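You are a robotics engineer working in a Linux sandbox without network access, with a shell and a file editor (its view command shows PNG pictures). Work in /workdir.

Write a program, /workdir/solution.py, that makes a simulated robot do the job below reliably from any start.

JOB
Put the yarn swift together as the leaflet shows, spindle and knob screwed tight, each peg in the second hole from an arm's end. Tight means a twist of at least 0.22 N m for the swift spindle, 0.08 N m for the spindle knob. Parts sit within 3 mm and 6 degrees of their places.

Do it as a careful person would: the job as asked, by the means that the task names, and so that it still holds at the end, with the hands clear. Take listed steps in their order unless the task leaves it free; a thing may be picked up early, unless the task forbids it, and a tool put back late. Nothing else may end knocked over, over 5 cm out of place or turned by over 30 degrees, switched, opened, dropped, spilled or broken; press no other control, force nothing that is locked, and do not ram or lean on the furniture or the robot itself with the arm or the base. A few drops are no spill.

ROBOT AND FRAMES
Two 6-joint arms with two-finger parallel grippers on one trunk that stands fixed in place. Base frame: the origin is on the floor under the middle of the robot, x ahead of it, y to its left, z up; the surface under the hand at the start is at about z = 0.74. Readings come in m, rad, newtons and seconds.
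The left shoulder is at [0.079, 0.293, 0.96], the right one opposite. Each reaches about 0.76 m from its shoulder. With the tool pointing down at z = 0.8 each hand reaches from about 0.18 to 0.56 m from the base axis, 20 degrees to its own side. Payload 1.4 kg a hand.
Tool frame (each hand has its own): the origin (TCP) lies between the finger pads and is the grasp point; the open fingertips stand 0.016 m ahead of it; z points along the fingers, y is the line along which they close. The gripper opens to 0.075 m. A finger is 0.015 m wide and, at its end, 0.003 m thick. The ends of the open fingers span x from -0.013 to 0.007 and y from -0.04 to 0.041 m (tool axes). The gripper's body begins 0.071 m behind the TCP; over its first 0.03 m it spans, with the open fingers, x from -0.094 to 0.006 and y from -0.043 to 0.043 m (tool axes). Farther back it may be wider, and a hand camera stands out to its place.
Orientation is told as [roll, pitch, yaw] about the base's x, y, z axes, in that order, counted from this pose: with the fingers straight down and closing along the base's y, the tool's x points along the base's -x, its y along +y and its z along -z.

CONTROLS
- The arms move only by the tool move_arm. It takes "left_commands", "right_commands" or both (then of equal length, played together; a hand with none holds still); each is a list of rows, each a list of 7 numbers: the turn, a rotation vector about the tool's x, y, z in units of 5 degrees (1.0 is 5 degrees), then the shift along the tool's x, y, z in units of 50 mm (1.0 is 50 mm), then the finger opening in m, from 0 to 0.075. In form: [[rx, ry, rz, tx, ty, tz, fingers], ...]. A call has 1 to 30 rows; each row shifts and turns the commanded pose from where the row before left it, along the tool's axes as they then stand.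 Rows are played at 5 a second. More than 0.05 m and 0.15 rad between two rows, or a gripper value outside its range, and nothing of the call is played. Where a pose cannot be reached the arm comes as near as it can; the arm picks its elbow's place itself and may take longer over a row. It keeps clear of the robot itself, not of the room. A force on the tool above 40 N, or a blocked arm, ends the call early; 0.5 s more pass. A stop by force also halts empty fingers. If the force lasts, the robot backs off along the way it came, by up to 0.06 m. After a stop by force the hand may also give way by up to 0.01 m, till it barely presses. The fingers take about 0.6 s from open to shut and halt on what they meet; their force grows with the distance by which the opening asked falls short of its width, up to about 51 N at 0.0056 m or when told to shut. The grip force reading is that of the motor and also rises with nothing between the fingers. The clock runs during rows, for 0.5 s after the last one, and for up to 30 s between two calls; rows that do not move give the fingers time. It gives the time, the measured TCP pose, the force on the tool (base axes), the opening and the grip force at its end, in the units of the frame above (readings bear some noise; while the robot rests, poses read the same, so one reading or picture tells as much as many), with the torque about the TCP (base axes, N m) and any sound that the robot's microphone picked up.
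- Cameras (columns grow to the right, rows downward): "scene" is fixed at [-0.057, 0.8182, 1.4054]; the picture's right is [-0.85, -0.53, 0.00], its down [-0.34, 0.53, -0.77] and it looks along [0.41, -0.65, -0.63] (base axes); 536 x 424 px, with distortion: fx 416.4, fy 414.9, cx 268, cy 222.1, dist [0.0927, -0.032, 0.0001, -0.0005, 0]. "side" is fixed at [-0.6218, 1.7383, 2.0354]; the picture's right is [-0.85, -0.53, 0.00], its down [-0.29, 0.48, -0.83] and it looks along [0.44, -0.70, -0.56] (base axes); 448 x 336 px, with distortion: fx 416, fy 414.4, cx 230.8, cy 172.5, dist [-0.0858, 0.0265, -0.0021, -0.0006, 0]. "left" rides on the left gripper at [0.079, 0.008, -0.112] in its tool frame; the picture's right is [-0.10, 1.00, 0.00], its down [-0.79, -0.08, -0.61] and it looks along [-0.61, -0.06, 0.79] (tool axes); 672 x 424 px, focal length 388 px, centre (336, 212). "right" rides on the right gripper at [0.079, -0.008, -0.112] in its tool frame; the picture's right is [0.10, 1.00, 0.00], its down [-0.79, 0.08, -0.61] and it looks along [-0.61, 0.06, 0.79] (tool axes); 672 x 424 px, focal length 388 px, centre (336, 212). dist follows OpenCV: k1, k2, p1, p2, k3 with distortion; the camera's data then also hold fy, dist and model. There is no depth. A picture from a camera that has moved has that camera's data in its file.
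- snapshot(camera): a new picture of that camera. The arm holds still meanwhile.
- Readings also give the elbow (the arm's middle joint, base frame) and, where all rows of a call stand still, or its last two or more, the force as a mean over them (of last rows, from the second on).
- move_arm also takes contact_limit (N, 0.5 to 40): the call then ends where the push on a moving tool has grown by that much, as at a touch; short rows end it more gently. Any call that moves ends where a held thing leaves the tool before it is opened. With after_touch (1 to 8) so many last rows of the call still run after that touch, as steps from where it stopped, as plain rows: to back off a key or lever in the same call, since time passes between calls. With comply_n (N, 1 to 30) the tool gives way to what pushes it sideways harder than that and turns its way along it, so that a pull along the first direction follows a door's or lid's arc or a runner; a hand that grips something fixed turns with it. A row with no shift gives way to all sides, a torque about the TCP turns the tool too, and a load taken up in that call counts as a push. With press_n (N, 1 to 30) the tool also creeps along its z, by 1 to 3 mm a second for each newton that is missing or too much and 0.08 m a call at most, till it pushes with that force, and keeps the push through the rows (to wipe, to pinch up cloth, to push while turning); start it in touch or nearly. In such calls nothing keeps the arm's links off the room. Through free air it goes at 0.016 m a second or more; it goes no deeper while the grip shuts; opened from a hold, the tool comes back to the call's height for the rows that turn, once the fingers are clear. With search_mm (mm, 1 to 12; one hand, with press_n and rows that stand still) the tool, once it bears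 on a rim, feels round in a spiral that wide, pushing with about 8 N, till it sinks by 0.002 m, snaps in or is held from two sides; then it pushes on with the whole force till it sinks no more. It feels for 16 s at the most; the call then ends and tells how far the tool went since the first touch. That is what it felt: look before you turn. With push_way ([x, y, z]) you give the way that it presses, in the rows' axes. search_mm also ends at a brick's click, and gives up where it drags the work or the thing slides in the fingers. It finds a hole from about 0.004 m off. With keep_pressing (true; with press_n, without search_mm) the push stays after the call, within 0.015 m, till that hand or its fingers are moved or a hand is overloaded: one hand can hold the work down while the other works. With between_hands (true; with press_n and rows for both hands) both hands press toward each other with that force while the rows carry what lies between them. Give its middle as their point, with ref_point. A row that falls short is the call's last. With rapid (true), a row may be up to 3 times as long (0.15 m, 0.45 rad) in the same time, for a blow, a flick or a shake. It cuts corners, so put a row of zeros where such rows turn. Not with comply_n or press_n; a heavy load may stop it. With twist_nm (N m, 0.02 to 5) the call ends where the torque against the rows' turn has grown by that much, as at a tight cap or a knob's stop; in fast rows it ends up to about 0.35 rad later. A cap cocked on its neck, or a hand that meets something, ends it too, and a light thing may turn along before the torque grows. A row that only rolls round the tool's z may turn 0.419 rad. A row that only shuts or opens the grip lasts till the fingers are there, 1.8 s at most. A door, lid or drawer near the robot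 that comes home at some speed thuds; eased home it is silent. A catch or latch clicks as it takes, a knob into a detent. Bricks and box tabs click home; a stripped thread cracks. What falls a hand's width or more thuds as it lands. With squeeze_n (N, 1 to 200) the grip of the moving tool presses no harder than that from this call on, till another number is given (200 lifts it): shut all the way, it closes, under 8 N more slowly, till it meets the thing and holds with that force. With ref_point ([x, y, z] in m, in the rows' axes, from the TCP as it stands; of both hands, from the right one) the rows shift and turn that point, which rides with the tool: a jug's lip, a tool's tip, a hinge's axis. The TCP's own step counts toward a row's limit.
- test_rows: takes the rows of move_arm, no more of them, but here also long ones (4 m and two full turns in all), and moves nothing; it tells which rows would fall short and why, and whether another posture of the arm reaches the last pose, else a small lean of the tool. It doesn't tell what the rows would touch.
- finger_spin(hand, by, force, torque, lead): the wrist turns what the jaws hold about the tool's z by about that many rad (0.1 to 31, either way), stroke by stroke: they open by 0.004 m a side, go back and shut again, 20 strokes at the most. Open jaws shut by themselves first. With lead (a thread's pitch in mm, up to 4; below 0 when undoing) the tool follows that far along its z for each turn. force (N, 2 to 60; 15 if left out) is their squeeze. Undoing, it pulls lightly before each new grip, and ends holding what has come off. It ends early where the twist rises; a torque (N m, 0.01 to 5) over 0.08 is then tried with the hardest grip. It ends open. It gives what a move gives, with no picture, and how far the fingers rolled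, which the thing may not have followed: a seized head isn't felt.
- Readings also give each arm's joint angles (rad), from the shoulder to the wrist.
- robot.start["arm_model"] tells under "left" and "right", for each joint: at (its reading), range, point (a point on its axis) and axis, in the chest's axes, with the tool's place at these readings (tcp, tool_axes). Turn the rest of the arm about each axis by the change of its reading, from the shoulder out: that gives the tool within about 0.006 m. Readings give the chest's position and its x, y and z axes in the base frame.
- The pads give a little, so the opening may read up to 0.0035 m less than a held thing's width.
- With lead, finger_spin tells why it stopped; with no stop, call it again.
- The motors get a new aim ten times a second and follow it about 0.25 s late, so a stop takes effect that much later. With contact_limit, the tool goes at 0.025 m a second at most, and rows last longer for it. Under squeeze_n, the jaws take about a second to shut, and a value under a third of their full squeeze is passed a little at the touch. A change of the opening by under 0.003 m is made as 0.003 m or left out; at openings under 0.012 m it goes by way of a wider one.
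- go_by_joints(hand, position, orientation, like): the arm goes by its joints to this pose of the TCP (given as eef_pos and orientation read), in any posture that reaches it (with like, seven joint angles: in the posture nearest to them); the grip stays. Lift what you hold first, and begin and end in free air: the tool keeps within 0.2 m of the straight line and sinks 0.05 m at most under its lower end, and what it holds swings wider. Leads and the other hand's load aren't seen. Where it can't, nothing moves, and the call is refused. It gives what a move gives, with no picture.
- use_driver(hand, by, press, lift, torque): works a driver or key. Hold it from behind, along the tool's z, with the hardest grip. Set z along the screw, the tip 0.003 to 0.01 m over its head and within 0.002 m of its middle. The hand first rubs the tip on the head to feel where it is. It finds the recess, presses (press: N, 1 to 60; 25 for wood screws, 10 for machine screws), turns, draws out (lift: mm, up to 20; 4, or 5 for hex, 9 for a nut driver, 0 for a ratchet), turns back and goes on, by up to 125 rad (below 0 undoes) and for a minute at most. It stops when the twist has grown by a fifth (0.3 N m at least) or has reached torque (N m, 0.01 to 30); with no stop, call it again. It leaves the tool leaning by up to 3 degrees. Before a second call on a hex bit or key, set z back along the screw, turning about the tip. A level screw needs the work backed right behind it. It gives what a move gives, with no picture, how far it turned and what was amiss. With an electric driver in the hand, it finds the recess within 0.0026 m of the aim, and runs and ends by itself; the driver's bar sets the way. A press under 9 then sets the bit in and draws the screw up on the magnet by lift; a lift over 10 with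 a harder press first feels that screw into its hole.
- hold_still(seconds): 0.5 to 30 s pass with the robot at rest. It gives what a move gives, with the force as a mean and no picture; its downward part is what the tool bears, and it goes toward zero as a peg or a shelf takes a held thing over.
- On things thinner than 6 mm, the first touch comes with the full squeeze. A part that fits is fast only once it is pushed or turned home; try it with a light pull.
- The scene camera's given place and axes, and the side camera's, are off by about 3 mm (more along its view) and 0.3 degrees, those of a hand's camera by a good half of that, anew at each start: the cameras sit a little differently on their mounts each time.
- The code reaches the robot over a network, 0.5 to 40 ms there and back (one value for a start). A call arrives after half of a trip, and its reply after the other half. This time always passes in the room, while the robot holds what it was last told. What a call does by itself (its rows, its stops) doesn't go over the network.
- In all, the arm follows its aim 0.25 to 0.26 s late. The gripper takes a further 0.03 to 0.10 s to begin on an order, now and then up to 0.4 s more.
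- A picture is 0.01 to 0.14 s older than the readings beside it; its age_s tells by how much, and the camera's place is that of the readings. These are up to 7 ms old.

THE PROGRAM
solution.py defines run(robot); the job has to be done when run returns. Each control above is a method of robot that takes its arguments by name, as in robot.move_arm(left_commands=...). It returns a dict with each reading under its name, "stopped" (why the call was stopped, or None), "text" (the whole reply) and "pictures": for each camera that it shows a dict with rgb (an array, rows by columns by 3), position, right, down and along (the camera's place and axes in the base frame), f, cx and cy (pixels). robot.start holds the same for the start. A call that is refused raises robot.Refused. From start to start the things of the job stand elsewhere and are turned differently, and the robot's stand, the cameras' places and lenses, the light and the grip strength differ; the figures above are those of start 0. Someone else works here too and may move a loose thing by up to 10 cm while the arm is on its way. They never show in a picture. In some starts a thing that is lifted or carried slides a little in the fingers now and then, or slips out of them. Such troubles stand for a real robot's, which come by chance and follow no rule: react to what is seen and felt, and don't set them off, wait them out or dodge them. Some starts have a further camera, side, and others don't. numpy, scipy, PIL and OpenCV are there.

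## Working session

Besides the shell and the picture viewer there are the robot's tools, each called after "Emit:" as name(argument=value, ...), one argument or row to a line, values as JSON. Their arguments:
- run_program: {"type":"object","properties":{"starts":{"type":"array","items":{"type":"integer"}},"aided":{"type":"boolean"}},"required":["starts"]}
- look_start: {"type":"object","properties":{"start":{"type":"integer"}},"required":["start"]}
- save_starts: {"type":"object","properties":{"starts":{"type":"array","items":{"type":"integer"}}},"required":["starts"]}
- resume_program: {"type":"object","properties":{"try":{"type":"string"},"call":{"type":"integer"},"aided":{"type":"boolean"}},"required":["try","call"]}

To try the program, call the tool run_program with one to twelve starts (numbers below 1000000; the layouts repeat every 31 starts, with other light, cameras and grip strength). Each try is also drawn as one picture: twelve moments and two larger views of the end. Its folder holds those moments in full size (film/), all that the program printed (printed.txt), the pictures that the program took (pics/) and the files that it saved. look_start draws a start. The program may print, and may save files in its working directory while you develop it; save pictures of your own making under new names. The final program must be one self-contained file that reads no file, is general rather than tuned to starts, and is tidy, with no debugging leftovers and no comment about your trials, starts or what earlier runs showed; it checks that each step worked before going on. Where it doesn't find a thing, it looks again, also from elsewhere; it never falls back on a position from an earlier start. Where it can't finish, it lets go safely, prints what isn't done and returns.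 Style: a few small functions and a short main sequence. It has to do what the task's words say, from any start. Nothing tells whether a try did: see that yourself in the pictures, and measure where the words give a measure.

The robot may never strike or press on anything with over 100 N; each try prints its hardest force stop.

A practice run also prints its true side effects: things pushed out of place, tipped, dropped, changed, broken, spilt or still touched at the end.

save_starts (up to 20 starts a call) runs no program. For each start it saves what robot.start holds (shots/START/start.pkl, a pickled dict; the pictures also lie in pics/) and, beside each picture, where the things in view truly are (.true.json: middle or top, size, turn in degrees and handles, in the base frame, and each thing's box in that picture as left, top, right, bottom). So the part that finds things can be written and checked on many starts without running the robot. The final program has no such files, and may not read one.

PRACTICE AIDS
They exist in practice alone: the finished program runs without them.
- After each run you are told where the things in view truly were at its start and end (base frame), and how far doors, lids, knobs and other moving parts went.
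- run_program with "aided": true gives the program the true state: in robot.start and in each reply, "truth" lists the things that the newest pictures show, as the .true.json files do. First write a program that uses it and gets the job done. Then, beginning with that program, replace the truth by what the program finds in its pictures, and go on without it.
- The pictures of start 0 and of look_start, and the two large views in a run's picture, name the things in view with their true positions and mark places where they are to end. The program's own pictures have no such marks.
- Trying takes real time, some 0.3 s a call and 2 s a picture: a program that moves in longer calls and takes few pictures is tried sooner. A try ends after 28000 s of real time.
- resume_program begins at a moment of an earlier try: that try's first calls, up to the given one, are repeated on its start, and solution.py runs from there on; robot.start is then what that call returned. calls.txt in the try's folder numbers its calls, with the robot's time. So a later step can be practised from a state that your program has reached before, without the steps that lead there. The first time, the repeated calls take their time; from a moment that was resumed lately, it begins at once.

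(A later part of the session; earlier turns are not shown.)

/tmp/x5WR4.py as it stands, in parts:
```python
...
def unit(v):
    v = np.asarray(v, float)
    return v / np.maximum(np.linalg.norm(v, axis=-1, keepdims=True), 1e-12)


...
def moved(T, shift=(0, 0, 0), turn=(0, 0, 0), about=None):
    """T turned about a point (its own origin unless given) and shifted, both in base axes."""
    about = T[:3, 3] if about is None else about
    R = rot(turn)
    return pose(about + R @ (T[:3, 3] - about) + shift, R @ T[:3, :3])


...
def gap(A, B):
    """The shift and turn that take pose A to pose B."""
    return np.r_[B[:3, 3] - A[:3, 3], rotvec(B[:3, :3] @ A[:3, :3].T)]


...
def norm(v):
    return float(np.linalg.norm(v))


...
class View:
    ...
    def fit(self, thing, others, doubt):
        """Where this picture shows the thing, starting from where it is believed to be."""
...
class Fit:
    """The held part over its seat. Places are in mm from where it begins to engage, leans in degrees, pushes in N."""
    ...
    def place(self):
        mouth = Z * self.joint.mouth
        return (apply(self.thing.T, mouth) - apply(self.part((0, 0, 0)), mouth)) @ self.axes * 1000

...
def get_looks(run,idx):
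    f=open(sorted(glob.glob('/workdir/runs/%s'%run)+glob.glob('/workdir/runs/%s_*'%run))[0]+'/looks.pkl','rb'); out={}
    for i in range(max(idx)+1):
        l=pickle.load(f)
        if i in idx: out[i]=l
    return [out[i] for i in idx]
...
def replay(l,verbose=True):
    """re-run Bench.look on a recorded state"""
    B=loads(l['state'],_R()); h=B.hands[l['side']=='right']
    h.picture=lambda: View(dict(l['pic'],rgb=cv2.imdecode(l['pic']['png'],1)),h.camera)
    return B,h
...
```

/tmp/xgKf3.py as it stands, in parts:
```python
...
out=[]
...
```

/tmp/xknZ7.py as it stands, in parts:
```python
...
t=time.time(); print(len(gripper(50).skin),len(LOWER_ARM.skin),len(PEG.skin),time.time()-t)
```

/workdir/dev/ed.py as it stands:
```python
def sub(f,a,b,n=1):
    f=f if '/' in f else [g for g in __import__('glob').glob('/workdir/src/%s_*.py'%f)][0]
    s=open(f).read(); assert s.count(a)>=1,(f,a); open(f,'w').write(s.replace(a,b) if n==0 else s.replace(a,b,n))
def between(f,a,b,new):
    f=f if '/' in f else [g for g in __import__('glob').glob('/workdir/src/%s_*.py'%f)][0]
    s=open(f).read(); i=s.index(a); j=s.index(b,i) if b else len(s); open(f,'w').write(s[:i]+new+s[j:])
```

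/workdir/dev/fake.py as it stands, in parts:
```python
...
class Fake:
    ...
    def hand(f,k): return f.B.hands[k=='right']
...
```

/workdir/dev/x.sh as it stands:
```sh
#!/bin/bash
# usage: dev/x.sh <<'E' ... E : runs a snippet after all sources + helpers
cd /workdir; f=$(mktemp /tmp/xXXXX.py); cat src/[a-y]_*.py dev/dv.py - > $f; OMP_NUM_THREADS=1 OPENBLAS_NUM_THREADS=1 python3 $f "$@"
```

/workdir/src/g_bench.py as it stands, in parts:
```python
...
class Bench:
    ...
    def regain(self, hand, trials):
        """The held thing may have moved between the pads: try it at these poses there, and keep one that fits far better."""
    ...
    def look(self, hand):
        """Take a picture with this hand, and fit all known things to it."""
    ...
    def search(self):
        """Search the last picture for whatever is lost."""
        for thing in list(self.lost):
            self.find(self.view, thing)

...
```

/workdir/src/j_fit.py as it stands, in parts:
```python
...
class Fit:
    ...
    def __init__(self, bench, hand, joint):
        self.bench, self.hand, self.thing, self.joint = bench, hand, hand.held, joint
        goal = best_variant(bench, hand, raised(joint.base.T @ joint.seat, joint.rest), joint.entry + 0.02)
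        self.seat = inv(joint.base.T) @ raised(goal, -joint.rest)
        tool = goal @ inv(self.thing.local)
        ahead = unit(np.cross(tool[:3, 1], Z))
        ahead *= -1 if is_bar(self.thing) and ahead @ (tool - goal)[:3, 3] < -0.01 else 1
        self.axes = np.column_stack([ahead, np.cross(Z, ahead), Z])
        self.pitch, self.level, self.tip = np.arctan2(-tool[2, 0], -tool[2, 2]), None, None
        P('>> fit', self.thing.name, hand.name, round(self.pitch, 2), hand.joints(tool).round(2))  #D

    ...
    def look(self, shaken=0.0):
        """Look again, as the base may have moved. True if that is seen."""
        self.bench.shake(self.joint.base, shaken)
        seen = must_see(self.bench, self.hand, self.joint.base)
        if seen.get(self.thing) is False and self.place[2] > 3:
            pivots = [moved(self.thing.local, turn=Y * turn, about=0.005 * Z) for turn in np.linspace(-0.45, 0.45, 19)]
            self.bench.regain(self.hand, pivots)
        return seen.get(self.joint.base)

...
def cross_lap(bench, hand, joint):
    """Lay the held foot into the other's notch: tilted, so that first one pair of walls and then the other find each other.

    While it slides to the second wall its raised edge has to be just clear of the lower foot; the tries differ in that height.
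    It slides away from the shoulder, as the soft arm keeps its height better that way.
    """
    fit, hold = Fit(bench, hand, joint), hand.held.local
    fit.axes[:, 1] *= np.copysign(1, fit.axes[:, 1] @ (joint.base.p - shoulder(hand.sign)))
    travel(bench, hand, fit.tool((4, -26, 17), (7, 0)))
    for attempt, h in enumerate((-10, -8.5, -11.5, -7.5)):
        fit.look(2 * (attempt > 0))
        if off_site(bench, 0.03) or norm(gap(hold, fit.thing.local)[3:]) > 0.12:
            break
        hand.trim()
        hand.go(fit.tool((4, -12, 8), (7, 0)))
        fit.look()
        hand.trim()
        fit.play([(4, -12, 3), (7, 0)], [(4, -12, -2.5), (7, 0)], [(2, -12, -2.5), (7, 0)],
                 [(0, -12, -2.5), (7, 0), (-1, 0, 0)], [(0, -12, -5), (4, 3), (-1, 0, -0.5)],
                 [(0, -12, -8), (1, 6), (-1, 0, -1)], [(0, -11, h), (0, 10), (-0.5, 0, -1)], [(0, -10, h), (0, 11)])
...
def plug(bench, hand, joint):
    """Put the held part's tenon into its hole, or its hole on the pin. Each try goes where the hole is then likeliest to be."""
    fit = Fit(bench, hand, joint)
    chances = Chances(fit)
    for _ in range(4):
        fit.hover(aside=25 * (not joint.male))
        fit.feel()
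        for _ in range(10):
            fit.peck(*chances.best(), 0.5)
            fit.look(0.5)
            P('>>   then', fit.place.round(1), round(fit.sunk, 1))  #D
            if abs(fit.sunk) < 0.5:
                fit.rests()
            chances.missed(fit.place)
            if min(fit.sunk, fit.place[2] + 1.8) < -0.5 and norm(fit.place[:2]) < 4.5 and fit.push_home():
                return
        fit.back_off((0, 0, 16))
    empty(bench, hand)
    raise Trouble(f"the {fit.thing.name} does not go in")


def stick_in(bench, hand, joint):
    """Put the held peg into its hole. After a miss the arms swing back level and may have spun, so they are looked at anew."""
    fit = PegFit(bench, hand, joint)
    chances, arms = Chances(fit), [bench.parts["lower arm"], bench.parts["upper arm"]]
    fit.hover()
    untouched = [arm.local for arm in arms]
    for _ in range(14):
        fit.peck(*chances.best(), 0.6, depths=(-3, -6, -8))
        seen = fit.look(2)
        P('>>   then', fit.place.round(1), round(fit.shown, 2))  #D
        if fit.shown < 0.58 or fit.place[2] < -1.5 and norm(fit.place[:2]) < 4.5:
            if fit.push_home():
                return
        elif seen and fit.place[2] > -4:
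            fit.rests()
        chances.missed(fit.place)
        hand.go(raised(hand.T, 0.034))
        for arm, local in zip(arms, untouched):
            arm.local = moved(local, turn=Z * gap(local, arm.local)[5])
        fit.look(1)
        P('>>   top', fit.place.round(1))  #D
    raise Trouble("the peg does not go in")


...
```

```bash
cd /workdir && n=$(grep -n ">> fit peg right 0.61" runs/050_start1113/log.txt | cut -d: -f1); sed -n "$((n-14)),$((n+36))p" runs/050_start1113/log.txt | grep -v "^   #" | cut -c1-220; cat dev/multi.sh
```

```text
== checkpoint step11 call 524 t 741
>> peg 1.3 0
PLAN peg 1.3 right [1.05 0.6  0.   0.01 0.  ]
 look 160 right Lfoot(-0,0,-0|0.7) Uarm Ufoot(0,-0,-1|0.9) Larm peg(-1,1,-0|0.2) block spindle peg knob ring.
 look 161 right Lfoot block Ufoot peg Uarm Larm spindle knob ring. peg
 look 162 right Uarm(1,0,2|0.3) Lfoot Ufoot Larm block(-2,0,0|1.5) spindle peg peg knob ring. peg.
>> fit peg right 0.61 [ 0.74  0.71  1.4   0.4   1.52 -0.03]
 look 163 right Uarm(1,-1,-2|1.3) Larm(1,-0,-0|0.7) Ufoot(-0,1,0|0.7) spindle! Lfoot! knob ring. peg peg spindle! Lfoot!
 look 164 right Uarm! Larm(3,-1,-0|0.6) Ufoot spindle Lfoot! ring. knob peg peg Uarm! Lfoot!
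>> peck peg [0. 0.] [ 0.1  1.2 -7.6] [ 0.1  0.2 -0.1]
 look 165 right Uarm(2,-1,-0|4.4) Larm(-0,0,1|0.9) Ufoot Lfoot! spindle(-1,-1,-1|0.2) knob(-1,0,-0|0.7) ring. peg peg Lfoot!
>>   then [-1.1  1.8  3.3] 1.06
 look 166 right Uarm(0,0,0|0.8) Larm(-1,0,1|0.3) Ufoot Lfoot! spindle ring. knob peg! peg Lfoot! peg!
>> regain peg 0.32 (np.float64(0.47), 56, [-0.0, -0.001, 0.001, -0.072, 0.071, -0.0])
>>   top [ 2.7  2.2 11. ]
>> peck peg [0. 0.] [ -1.7   0.5 -10.1] [ 0.1 -0.5 -0.3]
 look 167 right Uarm(2,-1,-1|4.0) Larm(0,0,-0|0.7) Lfoot! Ufoot spindle ring. knob peg! peg Lfoot! peg!
>>   then [-1.2  1.7  0. ] 0.94
 look 168 right Uarm(1,1,1|0.6) Larm(-0,0,1|0.4) Ufoot Lfoot! spindle ring. knob peg! peg Lfoot! peg!
>> regain peg 0.22 (np.float64(0.5), 57, [-0.0, -0.001, 0.001, -0.073, 0.073, 0.001])
>>   top [-3.6  1.6  9.9]
>> peck peg [0. 0.] [ -3.    1.1 -11.8] [-0.1 -0.7 -0.1]
 look 169 right Uarm(-0,0,-2|4.1) Larm(0,1,-0|0.8) Lfoot! Ufoot(-0,-1,-1|0.6) spindle ring. knob(-1,0,-0|0.6) peg! peg Lfoot! peg!
>>   then [-1.6 -0.4 -0.1] 0.94
 look 170 right Uarm(1,1,1|0.5) Larm Ufoot Lfoot! spindle knob ring. peg! peg Lfoot! peg!
>> regain peg 0.23 (np.float64(0.44), 58, [0.0, -0.0, 0.001, -0.244, 0.253, 0.002])
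>>   top [-2.2 -1.6 10.6]
>> peck peg [0. 0.] [ -1.5  -2.  -12.5] [-0.2 -0.4  0.1]
 look 171 right Uarm(-1,-0,-1|4.4) Larm(0,1,0|0.9) Lfoot! Ufoot(-0,-0,-0|0.8) spindle! ring. knob(-1,-0,-1|0.7) peg! peg Lfoot! spindle! peg!
>>   then [-0.8 -3.6 -0.5] 0.89
 look 172 right Uarm(1,0,0|0.3) Larm(-0,0,1|0.5) Ufoot Lfoot! spindle ring. knob peg! peg Lfoot! peg!
>> regain peg 0.21 (np.float64(0.44), 58, [0.0, -0.0, 0.001, -0.165, 0.177, -0.0])
>>   top [-1.1 -3.5  8.7]
#!/bin/bash
# usage: dev/multi.sh RUN "start:look start:look ..." scale cols [crop l t r b] : overlays -> m.png ; RAW=1
cd /workdir; dev/x.sh "$@" <<'F'
ims=[]
for k in sys.argv[2].split():
    s,ii=k.split(':'); ii=[int(i) for i in ii.split(',')]
    for i,l in zip(ii,get_looks('%s_start%s'%(sys.argv[1],s),ii)): ims.append(overlay(l,float(sys.argv[3]),'%s:%d'%(s,i),sys.argv[5:9],os.environ.get('RAW')))
mont(ims,'m.png',int(sys.argv[4]))
F
```

```bash
cd /workdir && dev/multi.sh 050 "1113:162,164,165,166,167,168" 1.6 3 150 0 520 300
```

```text
(no output)
```

View /workdir/m.png

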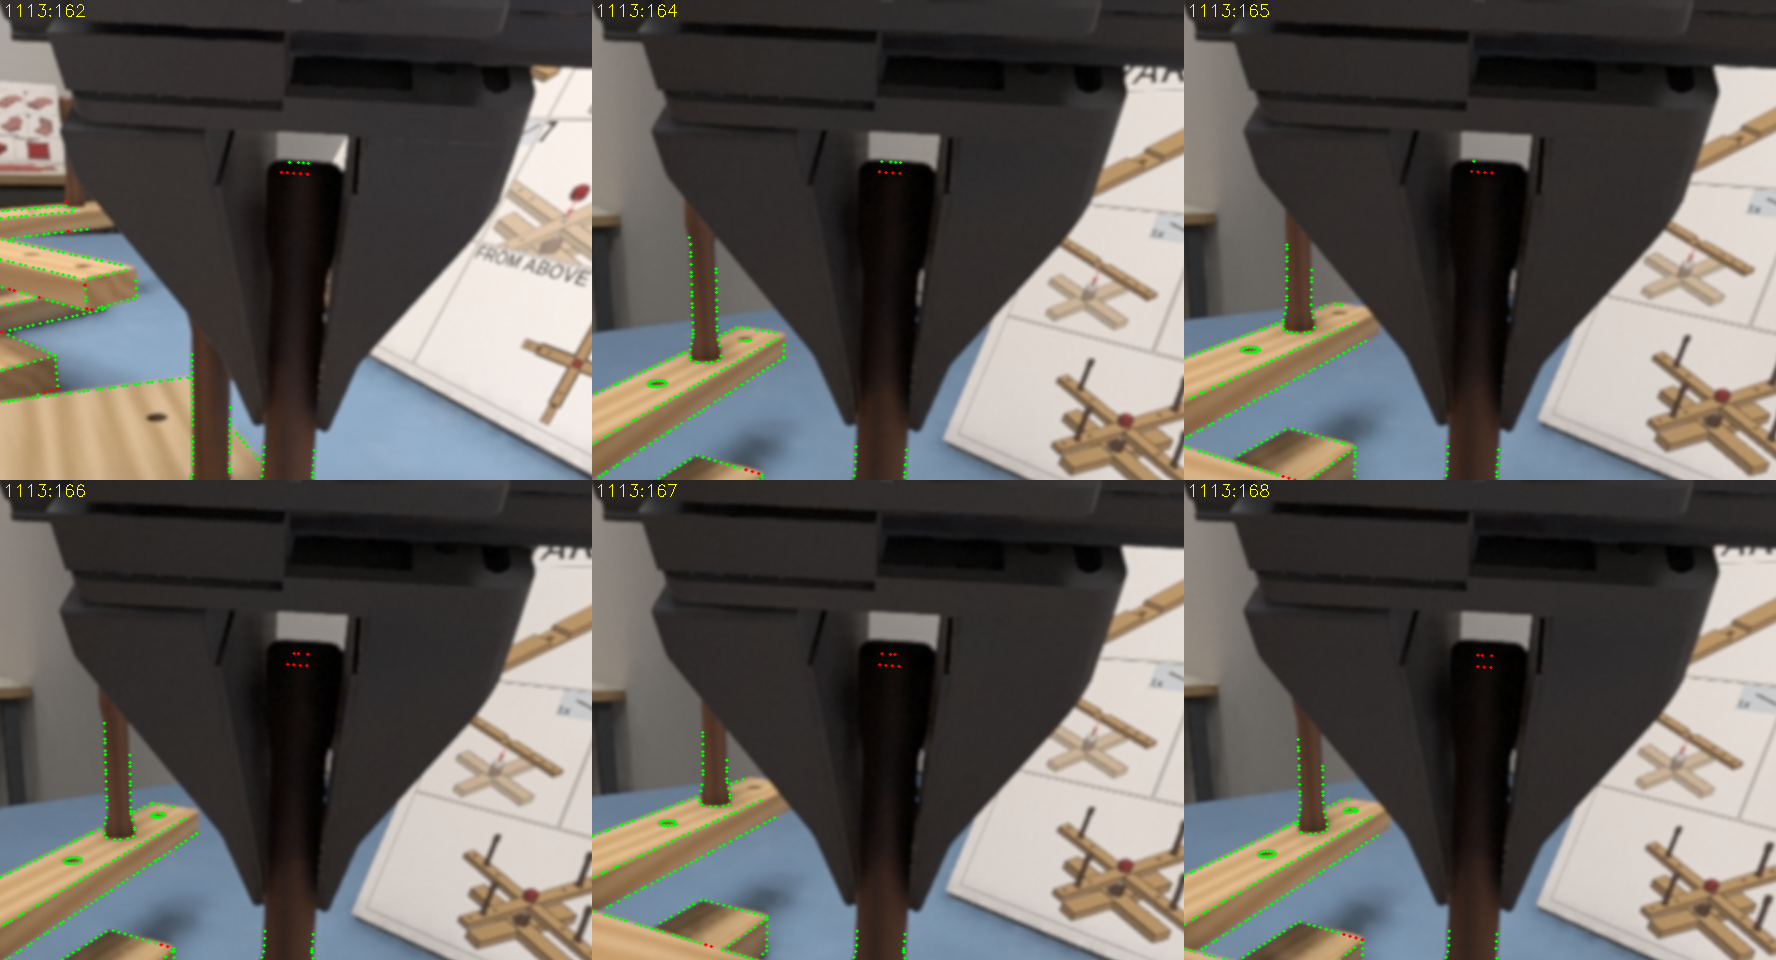

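```bash
cd /workdir && dev/multi.sh 050 "1113:162,164,165,166,167,168,169,170" 2.6 4 250 240 420 424
```

```text
(no output)
```

View /workdir/m.png

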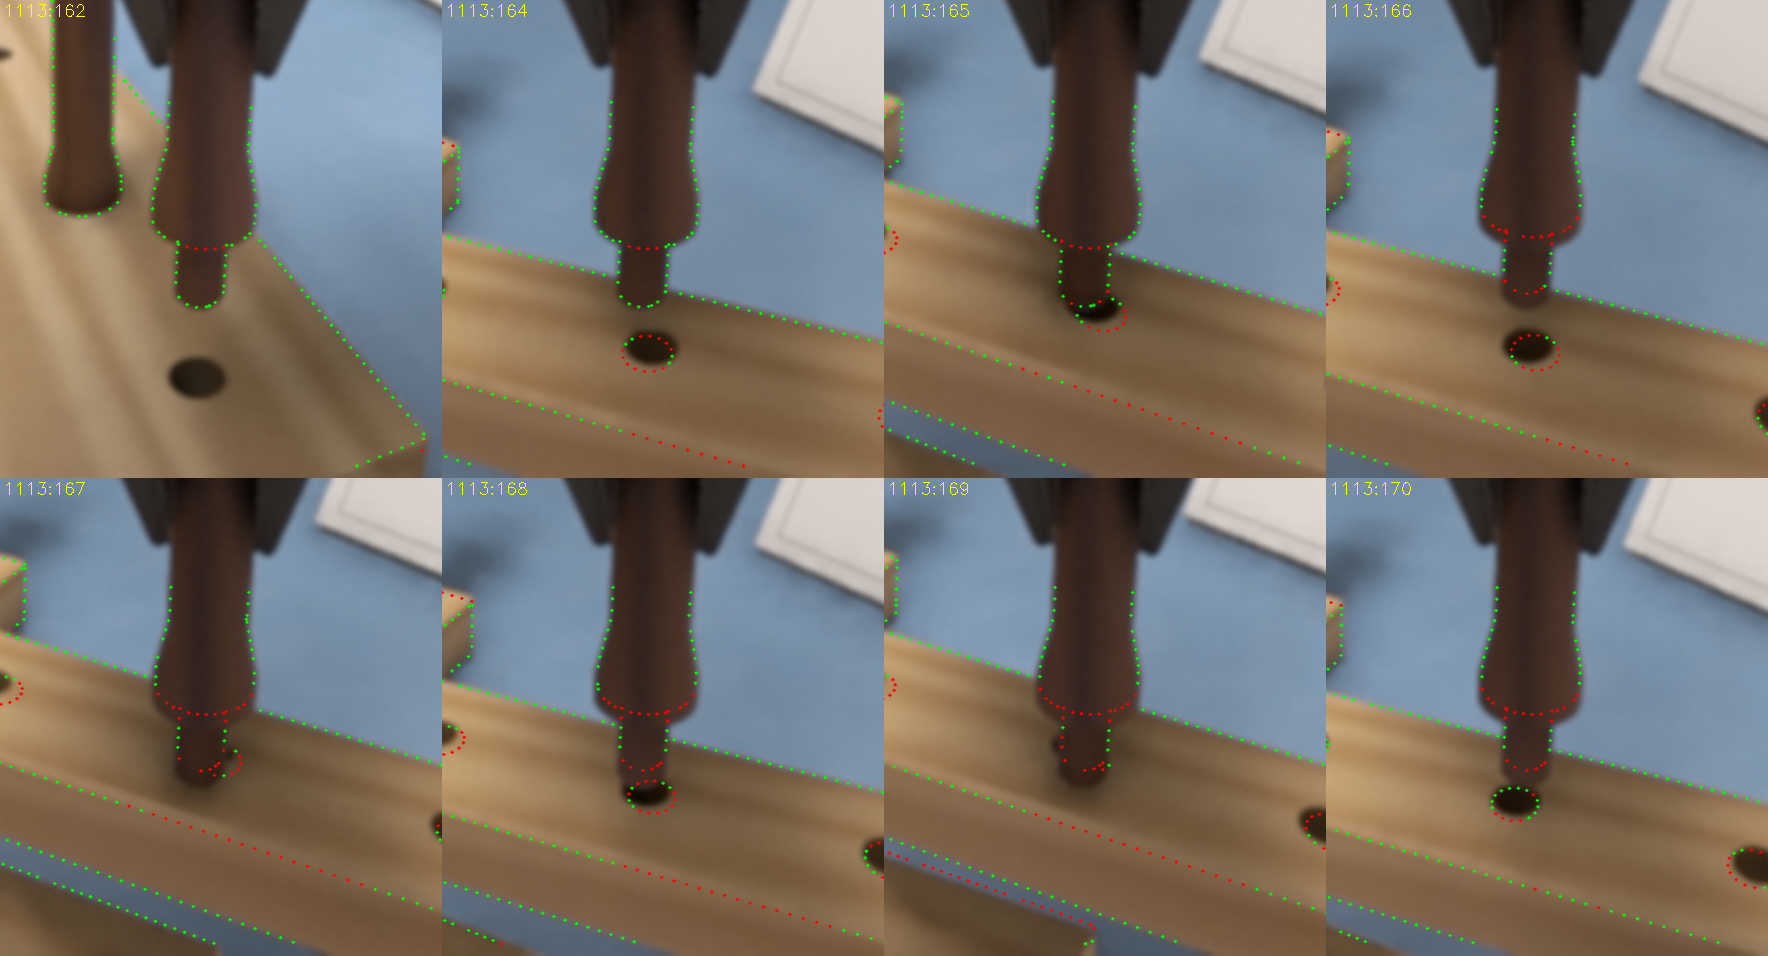

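```bash
cd /workdir && python3 - <<'E'
import glob,re
for f in sorted(glob.glob('runs/0[45][09]_*/log.txt')):
    if '040' in f: continue
    L=[l.strip() for l in open(f) if l.startswith('>>') or l.startswith('TROU')]
    on=False; out=[]
    for l in L:
        if l.startswith('>> fit peg'): on=True; out.append('| %s:'%l.split()[4]); k=0
        elif on and l.startswith('>>   then'):
            m=re.search(r'\[(.*)\] (\S+)',l); k+=1
            if float(m[2])>0.58 and k<7: out.append(m[1].split()[2])
    print(f[5:18],' '.join(out))
E
dev/x.sh <<'E'
P=print
for l in get_looks('050_start1113',[166,168,180]):
    B,h=replay(l); B.look(h); t=h.held
    sight=unit(t.local[:3,3]-h.camera.local[:3,3])
    B.regain(h,[moved(t.local,sight*s) for s in np.linspace(-0.012,0.012,9)])
E
```

```text
049_start1100 | 0.29: -3.1 | 0.6: | 0.58: 1.3 0.9 | 0.59: -0.1
049_start1101 | 0.31: | 0.3: | 0.75: | 0.91:
049_start1102 | 0.28: | 0.32: | 0.29: -0. 0.4 -0. -0.1 | 0.6: 0.3
049_start1103 
049_start1104 | 0.58: | 0.63: | 0.92: | 0.55: -5.4
049_start1105 | 0.3: | 0.31: 0.8 0.3 0.2 0.2 | 0.6: | 0.73:
049_start1106 | 0.31: 0.6 0.3 0.2 | 0.32: | 0.62: | 0.75:
049_start1107 | 0.28: -1.2 1.3 0.3 0.2 | 0.6: | 0.59: -0.6 0.2 0.3 | 0.56: 1.8 0.3 0.2 0.2 -0. -0.
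049_start1108 | 0.6: | 0.55: | 0.6: | 0.57:
049_start1109 | 0.57: | 0.58: | 0.61: | 0.75: -1.1
049_start1110 | 0.27: | 0.3: | 0.76: | 0.91:
049_start1111 | 0.27: | 0.3: | 0.31: 1.8 | 0.29: -0.3 -0.1 -0.3
050_start1112 | 0.59: -2.7 | 0.61: | 0.72: -1.2 1.2 | 0.88:
050_start1113 | 0.31: | 0.58: -0.7 1.5 | 0.61: 3.3 0. -0.1 -0.5 -0.3 0.3 | 0.63: -0. -0.2 -0. -0.3 -0.3 0. | 0.63: -0. -0.2 -0. 0.1 0.4 0.4 | 0.63:
050_start1114 | 0.29: -0.2 | 0.62: | 0.88: -0.3 | 0.59:
050_start1115 | 0.61: | 0.59: -0.6 | 0.76: | 0.74:
050_start1116 | 0.31: | 0.6: | 0.56: -0.9 | 0.31: -0.1
050_start1117 | 0.31: | 0.29: | 0.76: | 0.85: 0.8 0.8 0.8 -0.3 1.
050_start1118 | 0.3: | 0.58: -1.9 | 0.59: 0.6 0.4 0.9 -0.1 | 0.61: -0.3 -0.4
050_start1119 | 0.6: | 0.62: | 0.87: 1.6 0.1 | 0.73: -0.3 0.8
050_start1120 | 0.31: | 0.34: 0.5 | 0.77: | 0.24: -0.8
050_start1121 | 0.27: | 0.3: 0. | 0.59: | 0.59: 0.5
050_start1122 | 0.28: 0.3 0.2 0.1 0.3 | 0.32: 1. 0.5 | 0.62: 1.7 0.9 1.6 0.8 | 0.9: 1.1
050_start1123 | 0.32: | 0.29: | 0.9: | 0.89:
>> regain peg 0.32 (np.float64(0.71), 61, [-0.004, -0.005, 0.003, -0.005, 0.006, 0.0])
>> regain peg 0.22 (np.float64(0.64), 58, [-0.005, -0.006, 0.004, -0.009, 0.01, 0.0])
>> regain peg 0.23 (np.float64(0.53), 60, [-0.007, -0.007, 0.004, 0.003, -0.002, 0.0])
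```

```bash
cd /workdir && PYTHONPATH=dev python3 - <<'E'
from ed import *
sub('j','''        self.bench, self.hand, self.thing, self.joint = bench, hand, hand.held, joint
''','''        self.bench, self.hand, self.thing, self.joint, self.hold = bench, hand, hand.held, joint, hand.held.local
''')
sub('j','pivots = [moved(self.thing.local, turn=Y * turn','pivots = [moved(self.hold, turn=Y * turn')
sub('j','fit, hold = Fit(bench, hand, joint), hand.held.local','fit = Fit(bench, hand, joint)')
sub('j','norm(gap(hold, fit.thing.local)[3:])','norm(gap(fit.hold, fit.thing.local)[3:])')
sub('j','elif seen and fit.place[2] > -4:','elif seen and -4 < fit.place[2] < 2:')
E
dev/x.sh <<'E'
P=print
l0,=get_looks('050_start1113',[163]); B,h=replay(l0); hold=h.held.local
for l in get_looks('050_start1113',[166,168,180]):
    B,h=replay(l); B.look(h); t=h.held
    B.regain(h,[moved(hold, turn=Y * turn, about=0.005 * Z) for turn in np.linspace(-0.45, 0.45, 19)])
E
for s in 1121 1112 1123; do echo == $s; grep -n -B7 -A7 TROUBLE runs/050_start$s/log.txt | grep -v "cand\|checkpoint" | cut -c1-210; done
```

```text
>> regain peg 0.32 (np.float64(0.74), 62, [-0.004, -0.005, 0.003, -0.026, 0.025, 0.0])
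>> regain peg 0.22 (np.float64(0.68), 60, [-0.005, -0.006, 0.003, -0.007, 0.008, 0.0])
>> regain peg 0.23 (np.float64(0.58), 61, [-0.006, -0.006, 0.003, -0.006, 0.008, 0.0])
== 1121
407->> draw lower arm left inf [[ 0.    0.6  -0.8 ]
408- [-0.11  0.02  0.01]] [ 0.03 -0.01  0.    0.   -0.    0.16]
409-PLAN lower arm 29.9 left [0.   0.   0.1  0.03 0.18]
410-PLAN relay lower arm 13.6 ('left', array([ 0.  , -0.3 ,  0.1 ,  0.03,  0.18]), array([0.4 , 0.52]))
411-   #239 333.8s l 30r  [0.2203, 0.4092, 0.811] F [1.2, -0.3, 1.5] M [0.01, -0.05, 0.0] g 0.0460 0 
412-   #240 334.7s l 2r  [0.2144, 0.4107, 0.8097] F [0.8, 0.2, 0.2] M [-0.01, -0.02, 0.01] g 0.0460 0 
413- look 63 left Larm! Larm!
414:TROUBLE mount the lower arm is not where it was
416-   #242 336.7s l 1r  [0.2161, 0.4123, 0.8102] F [0.1, 0.0, 0.4] M [-0.02, -0.02, 0.01] g 0.0600 0 
417-   #243 338.1s l 4r  [0.2176, 0.4129, 0.8492] F [0.6, 0.3, -1.4] M [-0.02, -0.05, -0.02] g 0.0600 0 
418-   #244 342.5s l 18r  [0.1502, 0.3174, 0.9391] F [0.0, 0.4, 0.2] M [-0.06, -0.03, 0.02] g 0.0750 0 
419- look 64 left Larm. Uarm. Ufoot(-3,-2,-2|0.3) block knob(0,1,2|0.2) peg peg peg Lfoot.
420->> hemmed lower arm [0.17 0.3  0.75] 14.217263239004893
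421->> draw lower arm left inf [[ 0.    0.6  -0.8 ]
--
427-   #248 350.6s l 2r  [0.2044, 0.4045, 0.7907] F [0.4, 0.4, 0.6] M [-0.02, -0.01, 0.0] g 0.0450 0 
428-   #249 351.7s l 3r  [0.203, 0.4017, 0.7655] F [-0.3, 0.2, -0.3] M [-0.02, 0.03, -0.03] g 0.0450 0 
429- look 66 left Larm
430-   #251 352.7s l 1r  [0.2041, 0.4029, 0.7616] F [-0.8, 0.4, 2.9] M [0.02, -0.07, 0.01] g 0.0450 0 
431-   #252 354.0s l 1r  [0.2045, 0.4025, 0.7626] F [-1.1, 0.8, 3.5] M [0.04, -0.07, 0.05] g 0.0325 60 
432-   #253 356.1s l 8r  [0.2908, 0.401, 0.7922] F [-0.9, -0.8, -1.9] M [-0.08, -0.01, -0.02] g 0.0323 60 
433- look 67 left Larm(-0,-0,0|1.0) Ufoot(-0,-1,0|0.1)
434:TROUBLE mount the left hand finds no clear way
436-   #255 363.6s l 4r  [0.2912, 0.4021, 0.8279] F [-0.2, -0.3, -3.3] M [-0.12, 0.02, 0.03] g 0.0323 60 
437-   #256 367.1s l 11r  [0.2226, 0.6262, 0.7823] F [0.4, 0.2, -0.6] M [-0.11, -0.09, -0.05] g 0.0323 61 
438- look 68 left Larm
439-   #258 368.6s l 4r  [0.2223, 0.6272, 0.7645] F [-0.8, -1.5, 2.6] M [-0.03, 0.05, 0.03] g 0.0323 60 
440-   #259 369.8s l 1r  [0.2232, 0.6282, 0.7639] F [1.1, -0.1, 0.1] M [-0.02, 0.05, 0.0] g 0.0462 0 
441-   #260 371.1s l 4r  [0.2241, 0.6268, 0.8039] F [0.3, -0.9, -0.8] M [0.03, 0.0, 0.02] g 0.0462 0 
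442- look 69 left Larm(0,-2,1|0.8)
443-PLAN lower arm 1.3 left [0.   0.3  0.04 0.03 0.  ]
444-   #262 373.9s l 7r  [0.2631, 0.5725, 0.8096] F [0.1, 0.5, -0.5] M [0.0, 0.03, 0.01] g 0.0522 0 
445- look 70 left Larm! knob! Larm! knob!
446:TROUBLE mount the lower arm is not where it was
448-   #264 375.9s l 1r  [0.2634, 0.5736, 0.8101] F [-1.2, -0.5, -0.7] M [0.03, 0.0, -0.03] g 0.0663 0 
449-   #265 377.2s l 4r  [0.2644, 0.5747, 0.846] F [0.4, 1.0, -0.5] M [0.0, 0.02, 0.02] g 0.0663 0 
450-   #266 379.0s l 5r  [0.289, 0.4821, 0.9299] F [1.3, 1.6, 0.6] M [0.02, 0.04, 0.05] g 0.0750 0 
451- look 71 left Larm! knob! Larm! knob!
453-   found knob [0.353, 0.564, 0.752] 
== 1112
120-PLAN spindle 4.8 left [ 3.14  0.8  -0.01  0.03 -0.4 ]
121-   #67 115.1s l 14r  [0.5421, -0.0321, 0.8077] F [-1.1, 2.3, 1.2] M [0.01, -0.05, -0.02] g 0.0468 0 
122- look 23 left spindle(-1,-2,-2|0.2) block
123-   #69 116.2s l 2r  [0.5603, -0.0463, 0.7954] F [-2.8, 1.2, 0.3] M [0.01, -0.01, 0.02] g 0.0468 0 
124-   #70 117.3s l 3r  [0.5594, -0.0465, 0.7701] F [1.1, -0.1, 0.3] M [0.06, 0.05, -0.03] g 0.0468 0 
125- look 24 left spindle! block spindle!
126:TROUBLE mount the spindle is not where it was
128-   #72 119.3s l 1r  [0.5602, -0.0466, 0.7703] F [-1.2, 0.8, -0.2] M [-0.02, 0.0, 0.0] g 0.0608 0 
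129-   #73 120.6s l 4r  [0.5596, -0.0448, 0.8052] F [-0.1, -1.1, -0.7] M [-0.03, -0.03, 0.0] g 0.0608 0 
130-   #74 127.4s l 29r  [0.1616, 0.5571, 0.9482] F [1.1, 0.5, -0.1] M [0.0, 0.04, -0.01] g 0.0608 0 
131-   #75 132.0s r 19r  [0.4678, -0.0957, 0.9334] F [-3.6, -1.8, -1.1] M [-0.01, -0.05, 0.0] g 0.0749 0 
132- look 25 right Ufoot(-1,-0,-0|0.3) Uarm(1,1,-0|0.1) spindle(-0,-14,-1|0.3) block peg Larm(-1,0,2|0.2) Lfoot knob
133-PLAN spindle 7.9 left [ 3.14  0.8  -0.01  0.03 -0.4 ]
--
472-   #295 397.3s l 1r  [0.3639, -0.1173, 0.7609] F [-1.0, 1.5, -0.2] M [-0.04, -0.05, -0.01] g 0.0515 0 
473-   #296 398.5s l 1r  [0.3639, -0.1184, 0.7607] F [-1.2, 1.0, -0.9] M [-0.06, 0.06, 0.05] g 0.0317 54 
474-   #297 399.8s l 4r  [0.3609, -0.1153, 0.7824] F [-0.6, 0.0, -1.5] M [-0.1, -0.01, 0.05] g 0.0317 55 
475- look 83 left Uarm block(1,-0,1|0.1) peg peg peg
476->> fit upper arm left 0.3 [-0.01  0.44  1.91  0.66  1.83  0.98]
477-   #299 401.9s l 30r  [0.3632, -0.1145, 0.8792] F [-1.7, 2.6, -0.5] M [-0.05, -0.04, 0.01] g 0.0000 32 stopped in row 5 (left hand): the held thing left the tool; the commanded pose is now the measured one
478-   #300 402.6s l go_by_joints {'position': [0.3632, -0.1145, 0.8792], 'orientation': [-0.023, -0.274, -1.705], 'like': [0.93, 1.066, 0.0, 0.599, 1.293, 1.363, -0.759]} [0.3633, -0.1147, 0.8785] F [0.9, -0.5
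479:TROUBLE mount the left arm was stopped: stopped in row 5 (left hand): the held thing left the tool; the commanded pose is now the measured one
481-   #301 404.0s l 4r  [0.359, -0.109, 0.9148] F [1.1, -2.0, 0.9] M [0.0, 0.0, -0.01] g 0.0000 32 
482-   #302 406.8s l 10r  [0.3471, 0.0222, 0.9103] F [0.8, -0.9, 0.4] M [-0.01, 0.05, 0.01] g 0.0746 0 
483- look 84 left block(2,2,-1|0.3) peg peg peg
== 1123
362-   #220 315.4s l 1r  [0.2452, 0.3102, 0.7608] F [-0.2, 0.1, 0.6] M [0.02, -0.01, -0.02] g 0.0516 0 
363-   #221 316.7s l 1r  [0.2453, 0.3097, 0.7606] F [-1.4, 2.0, 4.2] M [-0.12, -0.05, -0.04] g 0.0316 59 
364-   #222 318.0s l 4r  [0.2408, 0.3092, 0.7916] F [0.1, -0.1, -2.1] M [-0.03, -0.01, 0.02] g 0.0316 59 
365- look 62 left Larm Lfoot Ufoot knob spindle Uarm.
366->> fit lower arm left 0.3 [ 0.51  0.55  1.72  0.62  1.38 -0.84]
367-   #224 320.1s l 12r  [0.2768, 0.2894, 0.8823] F [-2.0, 0.2, -0.2] M [0.01, -0.01, -0.01] g 0.0000 40 stopped in row 5 (left hand): the held thing left the tool; the commanded pose is now the measured one
368-   #225 320.9s l go_by_joints {'position': [0.2768, 0.2894, 0.8823], 'orientation': [0.037, -0.284, -1.485], 'like': [0.031, -0.192, 0.0, 2.372, 0.888, 1.293, -1.436]} [0.2769, 0.2895, 0.8824] F [-0.3, 0.0,
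369:TROUBLE mount the left arm was stopped: stopped in row 5 (left hand): the held thing left the tool; the commanded pose is now the measured one
371-   #226 322.3s l 4r  [0.2758, 0.2894, 0.922] F [0.0, 0.2, -1.4] M [-0.01, -0.02, -0.04] g 0.0000 40 
372-   #227 324.6s l 8r  [0.2467, 0.3772, 0.9303] F [0.3, -0.3, -0.7] M [0.01, 0.01, 0.03] g 0.0748 0 
373- look 63 left Lfoot(1,1,-1|0.2) Ufoot spindle. Uarm.
```

```bash
cd /workdir && grep -n "knob" runs/050_start1121/log.txt | grep -v " look" | cut -c1-200 | head -20; sed -n 395,412p runs/050_start1121/log.txt | cut -c1-200; sed -n 446,475p runs/050_start1121/log.txt | grep -v "^   #"| cut -c1-200; dev/multi.sh 050 "1121:63,67,68,69,70,71" 0.9 3
```

```text
14:      cand knob False 0.94 42 [0.422, 0.096, 0.751] [-0. -0.]
15:   found knob [0.422, 0.096, 0.751] 
55:    truth knob [0.432, 0.096, 0.751] y49 est y-1 est-true [-6.  -2.6  0.5]
59:PLAN relay knob 1.3 ('left', array([1.05, 0.  , 0.  , 0.03, 0.  ]), array([0.31, 0.57]))
452:      cand knob False 0.85 41 [0.353, 0.564, 0.752] [0. 0.]
453:   found knob [0.353, 0.564, 0.752] 
550:PLAN knob 0.7 left [0.79 0.   0.   0.03 0.  ]
561:>> fit knob left -0.0 [0.18 0.49 1.74 0.89 1.58 1.37]
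567:>> peck knob [0 6] [ 1.4  6.6 -1. ] [ 0.1  0.1 -0.5]
571:>> peck knob [0. 0.] [ 0.3 -1.   0.2] [ 0.3 -0.  -0.2]
575:>> peck knob [0. 0.] [ 0.4  0.9 -0.3] [-0.   0.  -0.2]
579:>> peck knob [-0.2 -0.2] [ 1.4  1.  -2.2] [-0.2  0.1 -0.3]
590:>> knob left off [-0.1  0.   8. ] tilt [ 0. -0.]  true [0.422, 0.195, 0.842] y-92 est-true [-5.  -1.2  1.1]
606:>> knob turned off [-0.1 -0.   6.7] tilt [-0. -0.]  true [0.422, 0.195, 0.841] y57 est-true [-5.2 -0.9  0.9]
612:>> knob turned off [-0.1 -0.   6.1] tilt [-0. -0.]  true [0.422, 0.195, 0.84] y-151 est-true [-5.5 -1.4  1.2]
618:>> knob turned off [-0.1 -0.   5.4] tilt [-0. -0.]  true [0.422, 0.196, 0.84] y-1 est-true [-5.7 -2.1  0.5]
624:>> knob turned off [-0.2 -0.   4.6] tilt [-0. -0.]  true [0.422, 0.196, 0.839] y150 est-true [-5.4 -2.9  0.8]
630:>> knob turned off [-0.2 -0.   3.9] tilt [-0.  -0.1]  true [0.423, 0.196, 0.838] y-58 est-true [-6.1 -2.6  1.1]
636:>> knob turned off [-0.1 -0.   3.2] tilt [-0.  -0.1]  true [0.423, 0.196, 0.837] y93 est-true [-6.1 -2.   1.4]
642:>> knob turned off [-0.1 -0.   2.5] tilt [-0.  -0.1]  true [0.423, 0.196, 0.837] y-116 est-true [-5.6 -2.   0.7]
   #232 320.2s l 18r  [0.4242, 0.1939, 0.822] F [-0.2, -0.7, 0.3] M [0.01, -0.01, 0.02] g 0.0290 60 
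 look 60 left Lfoot Uarm Ufoot spindle ring block
>> home [ -0.1   0.2 -30.6] -38.3 -30.2
   #234 322.1s l 5r  [0.4237, 0.1935, 0.8146] F [0.7, 0.4, -0.3] M [-0.01, 0.02, -0.01] g 0.0290 60 
 look 61 left Lfoot Uarm Ufoot spindle ring block
>> home [  0.2  -0.  -38. ] -38.3 -37.6
   #236 323.2s l 1r  [0.4236, 0.1934, 0.8144] F [-0.4, 0.2, 0.3] M [-0.01, 0.0, 0.02] g 0.0430 0 
   #237 324.5s l 4r  [0.4224, 0.1944, 0.8546] F [-0.2, -0.1, -0.1] M [-0.02, -0.03, 0.01] g 0.0430 0 
 look 62 left Lfoot Uarm Ufoot spindle ring block peg. peg.
>> ring left off [0.1 0.  0.1] tilt [0.1 0. ]  true [0.422, 0.195, 0.801] y143 est-true [-5.1 -1.3  0.9]
== checkpoint step5 call 238 t 324
>> hemmed lower arm [0.17 0.3  0.75] 11.338493660517592
>> draw lower arm left inf [[ 0.    0.6  -0.8 ]
 [-0.11  0.02  0.01]] [ 0.03 -0.01  0.    0.   -0.    0.16]
PLAN lower arm 29.9 left [0.   0.   0.1  0.03 0.18]
PLAN relay lower arm 13.6 ('left', array([ 0.  , -0.3 ,  0.1 ,  0.03,  0.18]), array([0.4 , 0.52]))
   #239 333.8s l 30r  [0.2203, 0.4092, 0.811] F [1.2, -0.3, 1.5] M [0.01, -0.05, 0.0] g 0.0460 0 
   #240 334.7s l 2r  [0.2144, 0.4107, 0.8097] F [0.8, 0.2, 0.2] M [-0.01, -0.02, 0.01] g 0.0460 0 
TROUBLE mount the lower arm is not where it was
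== checkpoint trouble_263 call 263 t 374
 look 71 left Larm! knob! Larm! knob!
      cand knob False 0.85 41 [0.353, 0.564, 0.752] [0. 0.]
   found knob [0.353, 0.564, 0.752] 
      cand lower arm False 0.96 225 [0.173, 0.707, 0.748] [0.1 0.1]
      cand lower arm True 0.96 200 [0.174, 0.706, 0.749] [0.2 4.8]
      cand lower arm True 0.96 199 [0.173, 0.707, 0.748] [-0.   1.3]
      cand lower arm True 0.97 198 [0.174, 0.705, 0.75] [0.6 4. ]
   found lower arm [0.173, 0.707, 0.748] 
>> hemmed lower arm [0.17 0.71 0.75] 0.2032661426504416
PLAN lower arm 1.0 left [3.14 0.3  0.   0.03 0.  ]
 look 72 left Larm(-2,-0,0|0.3)
 look 73 left Larm
 look 74 left Larm
>> fit lower arm left 0.3 [ 0.29  0.43  1.92  0.52  1.42 -0.61]
 look 75 left Lfoot Larm spindle! block Ufoot ring Uarm peg peg. spindle!
 look 76 left Lfoot(0,1,-0|0.4) Larm block(1,0,-0|0.2) spindle. Ufoot. ring. peg peg peg.
```

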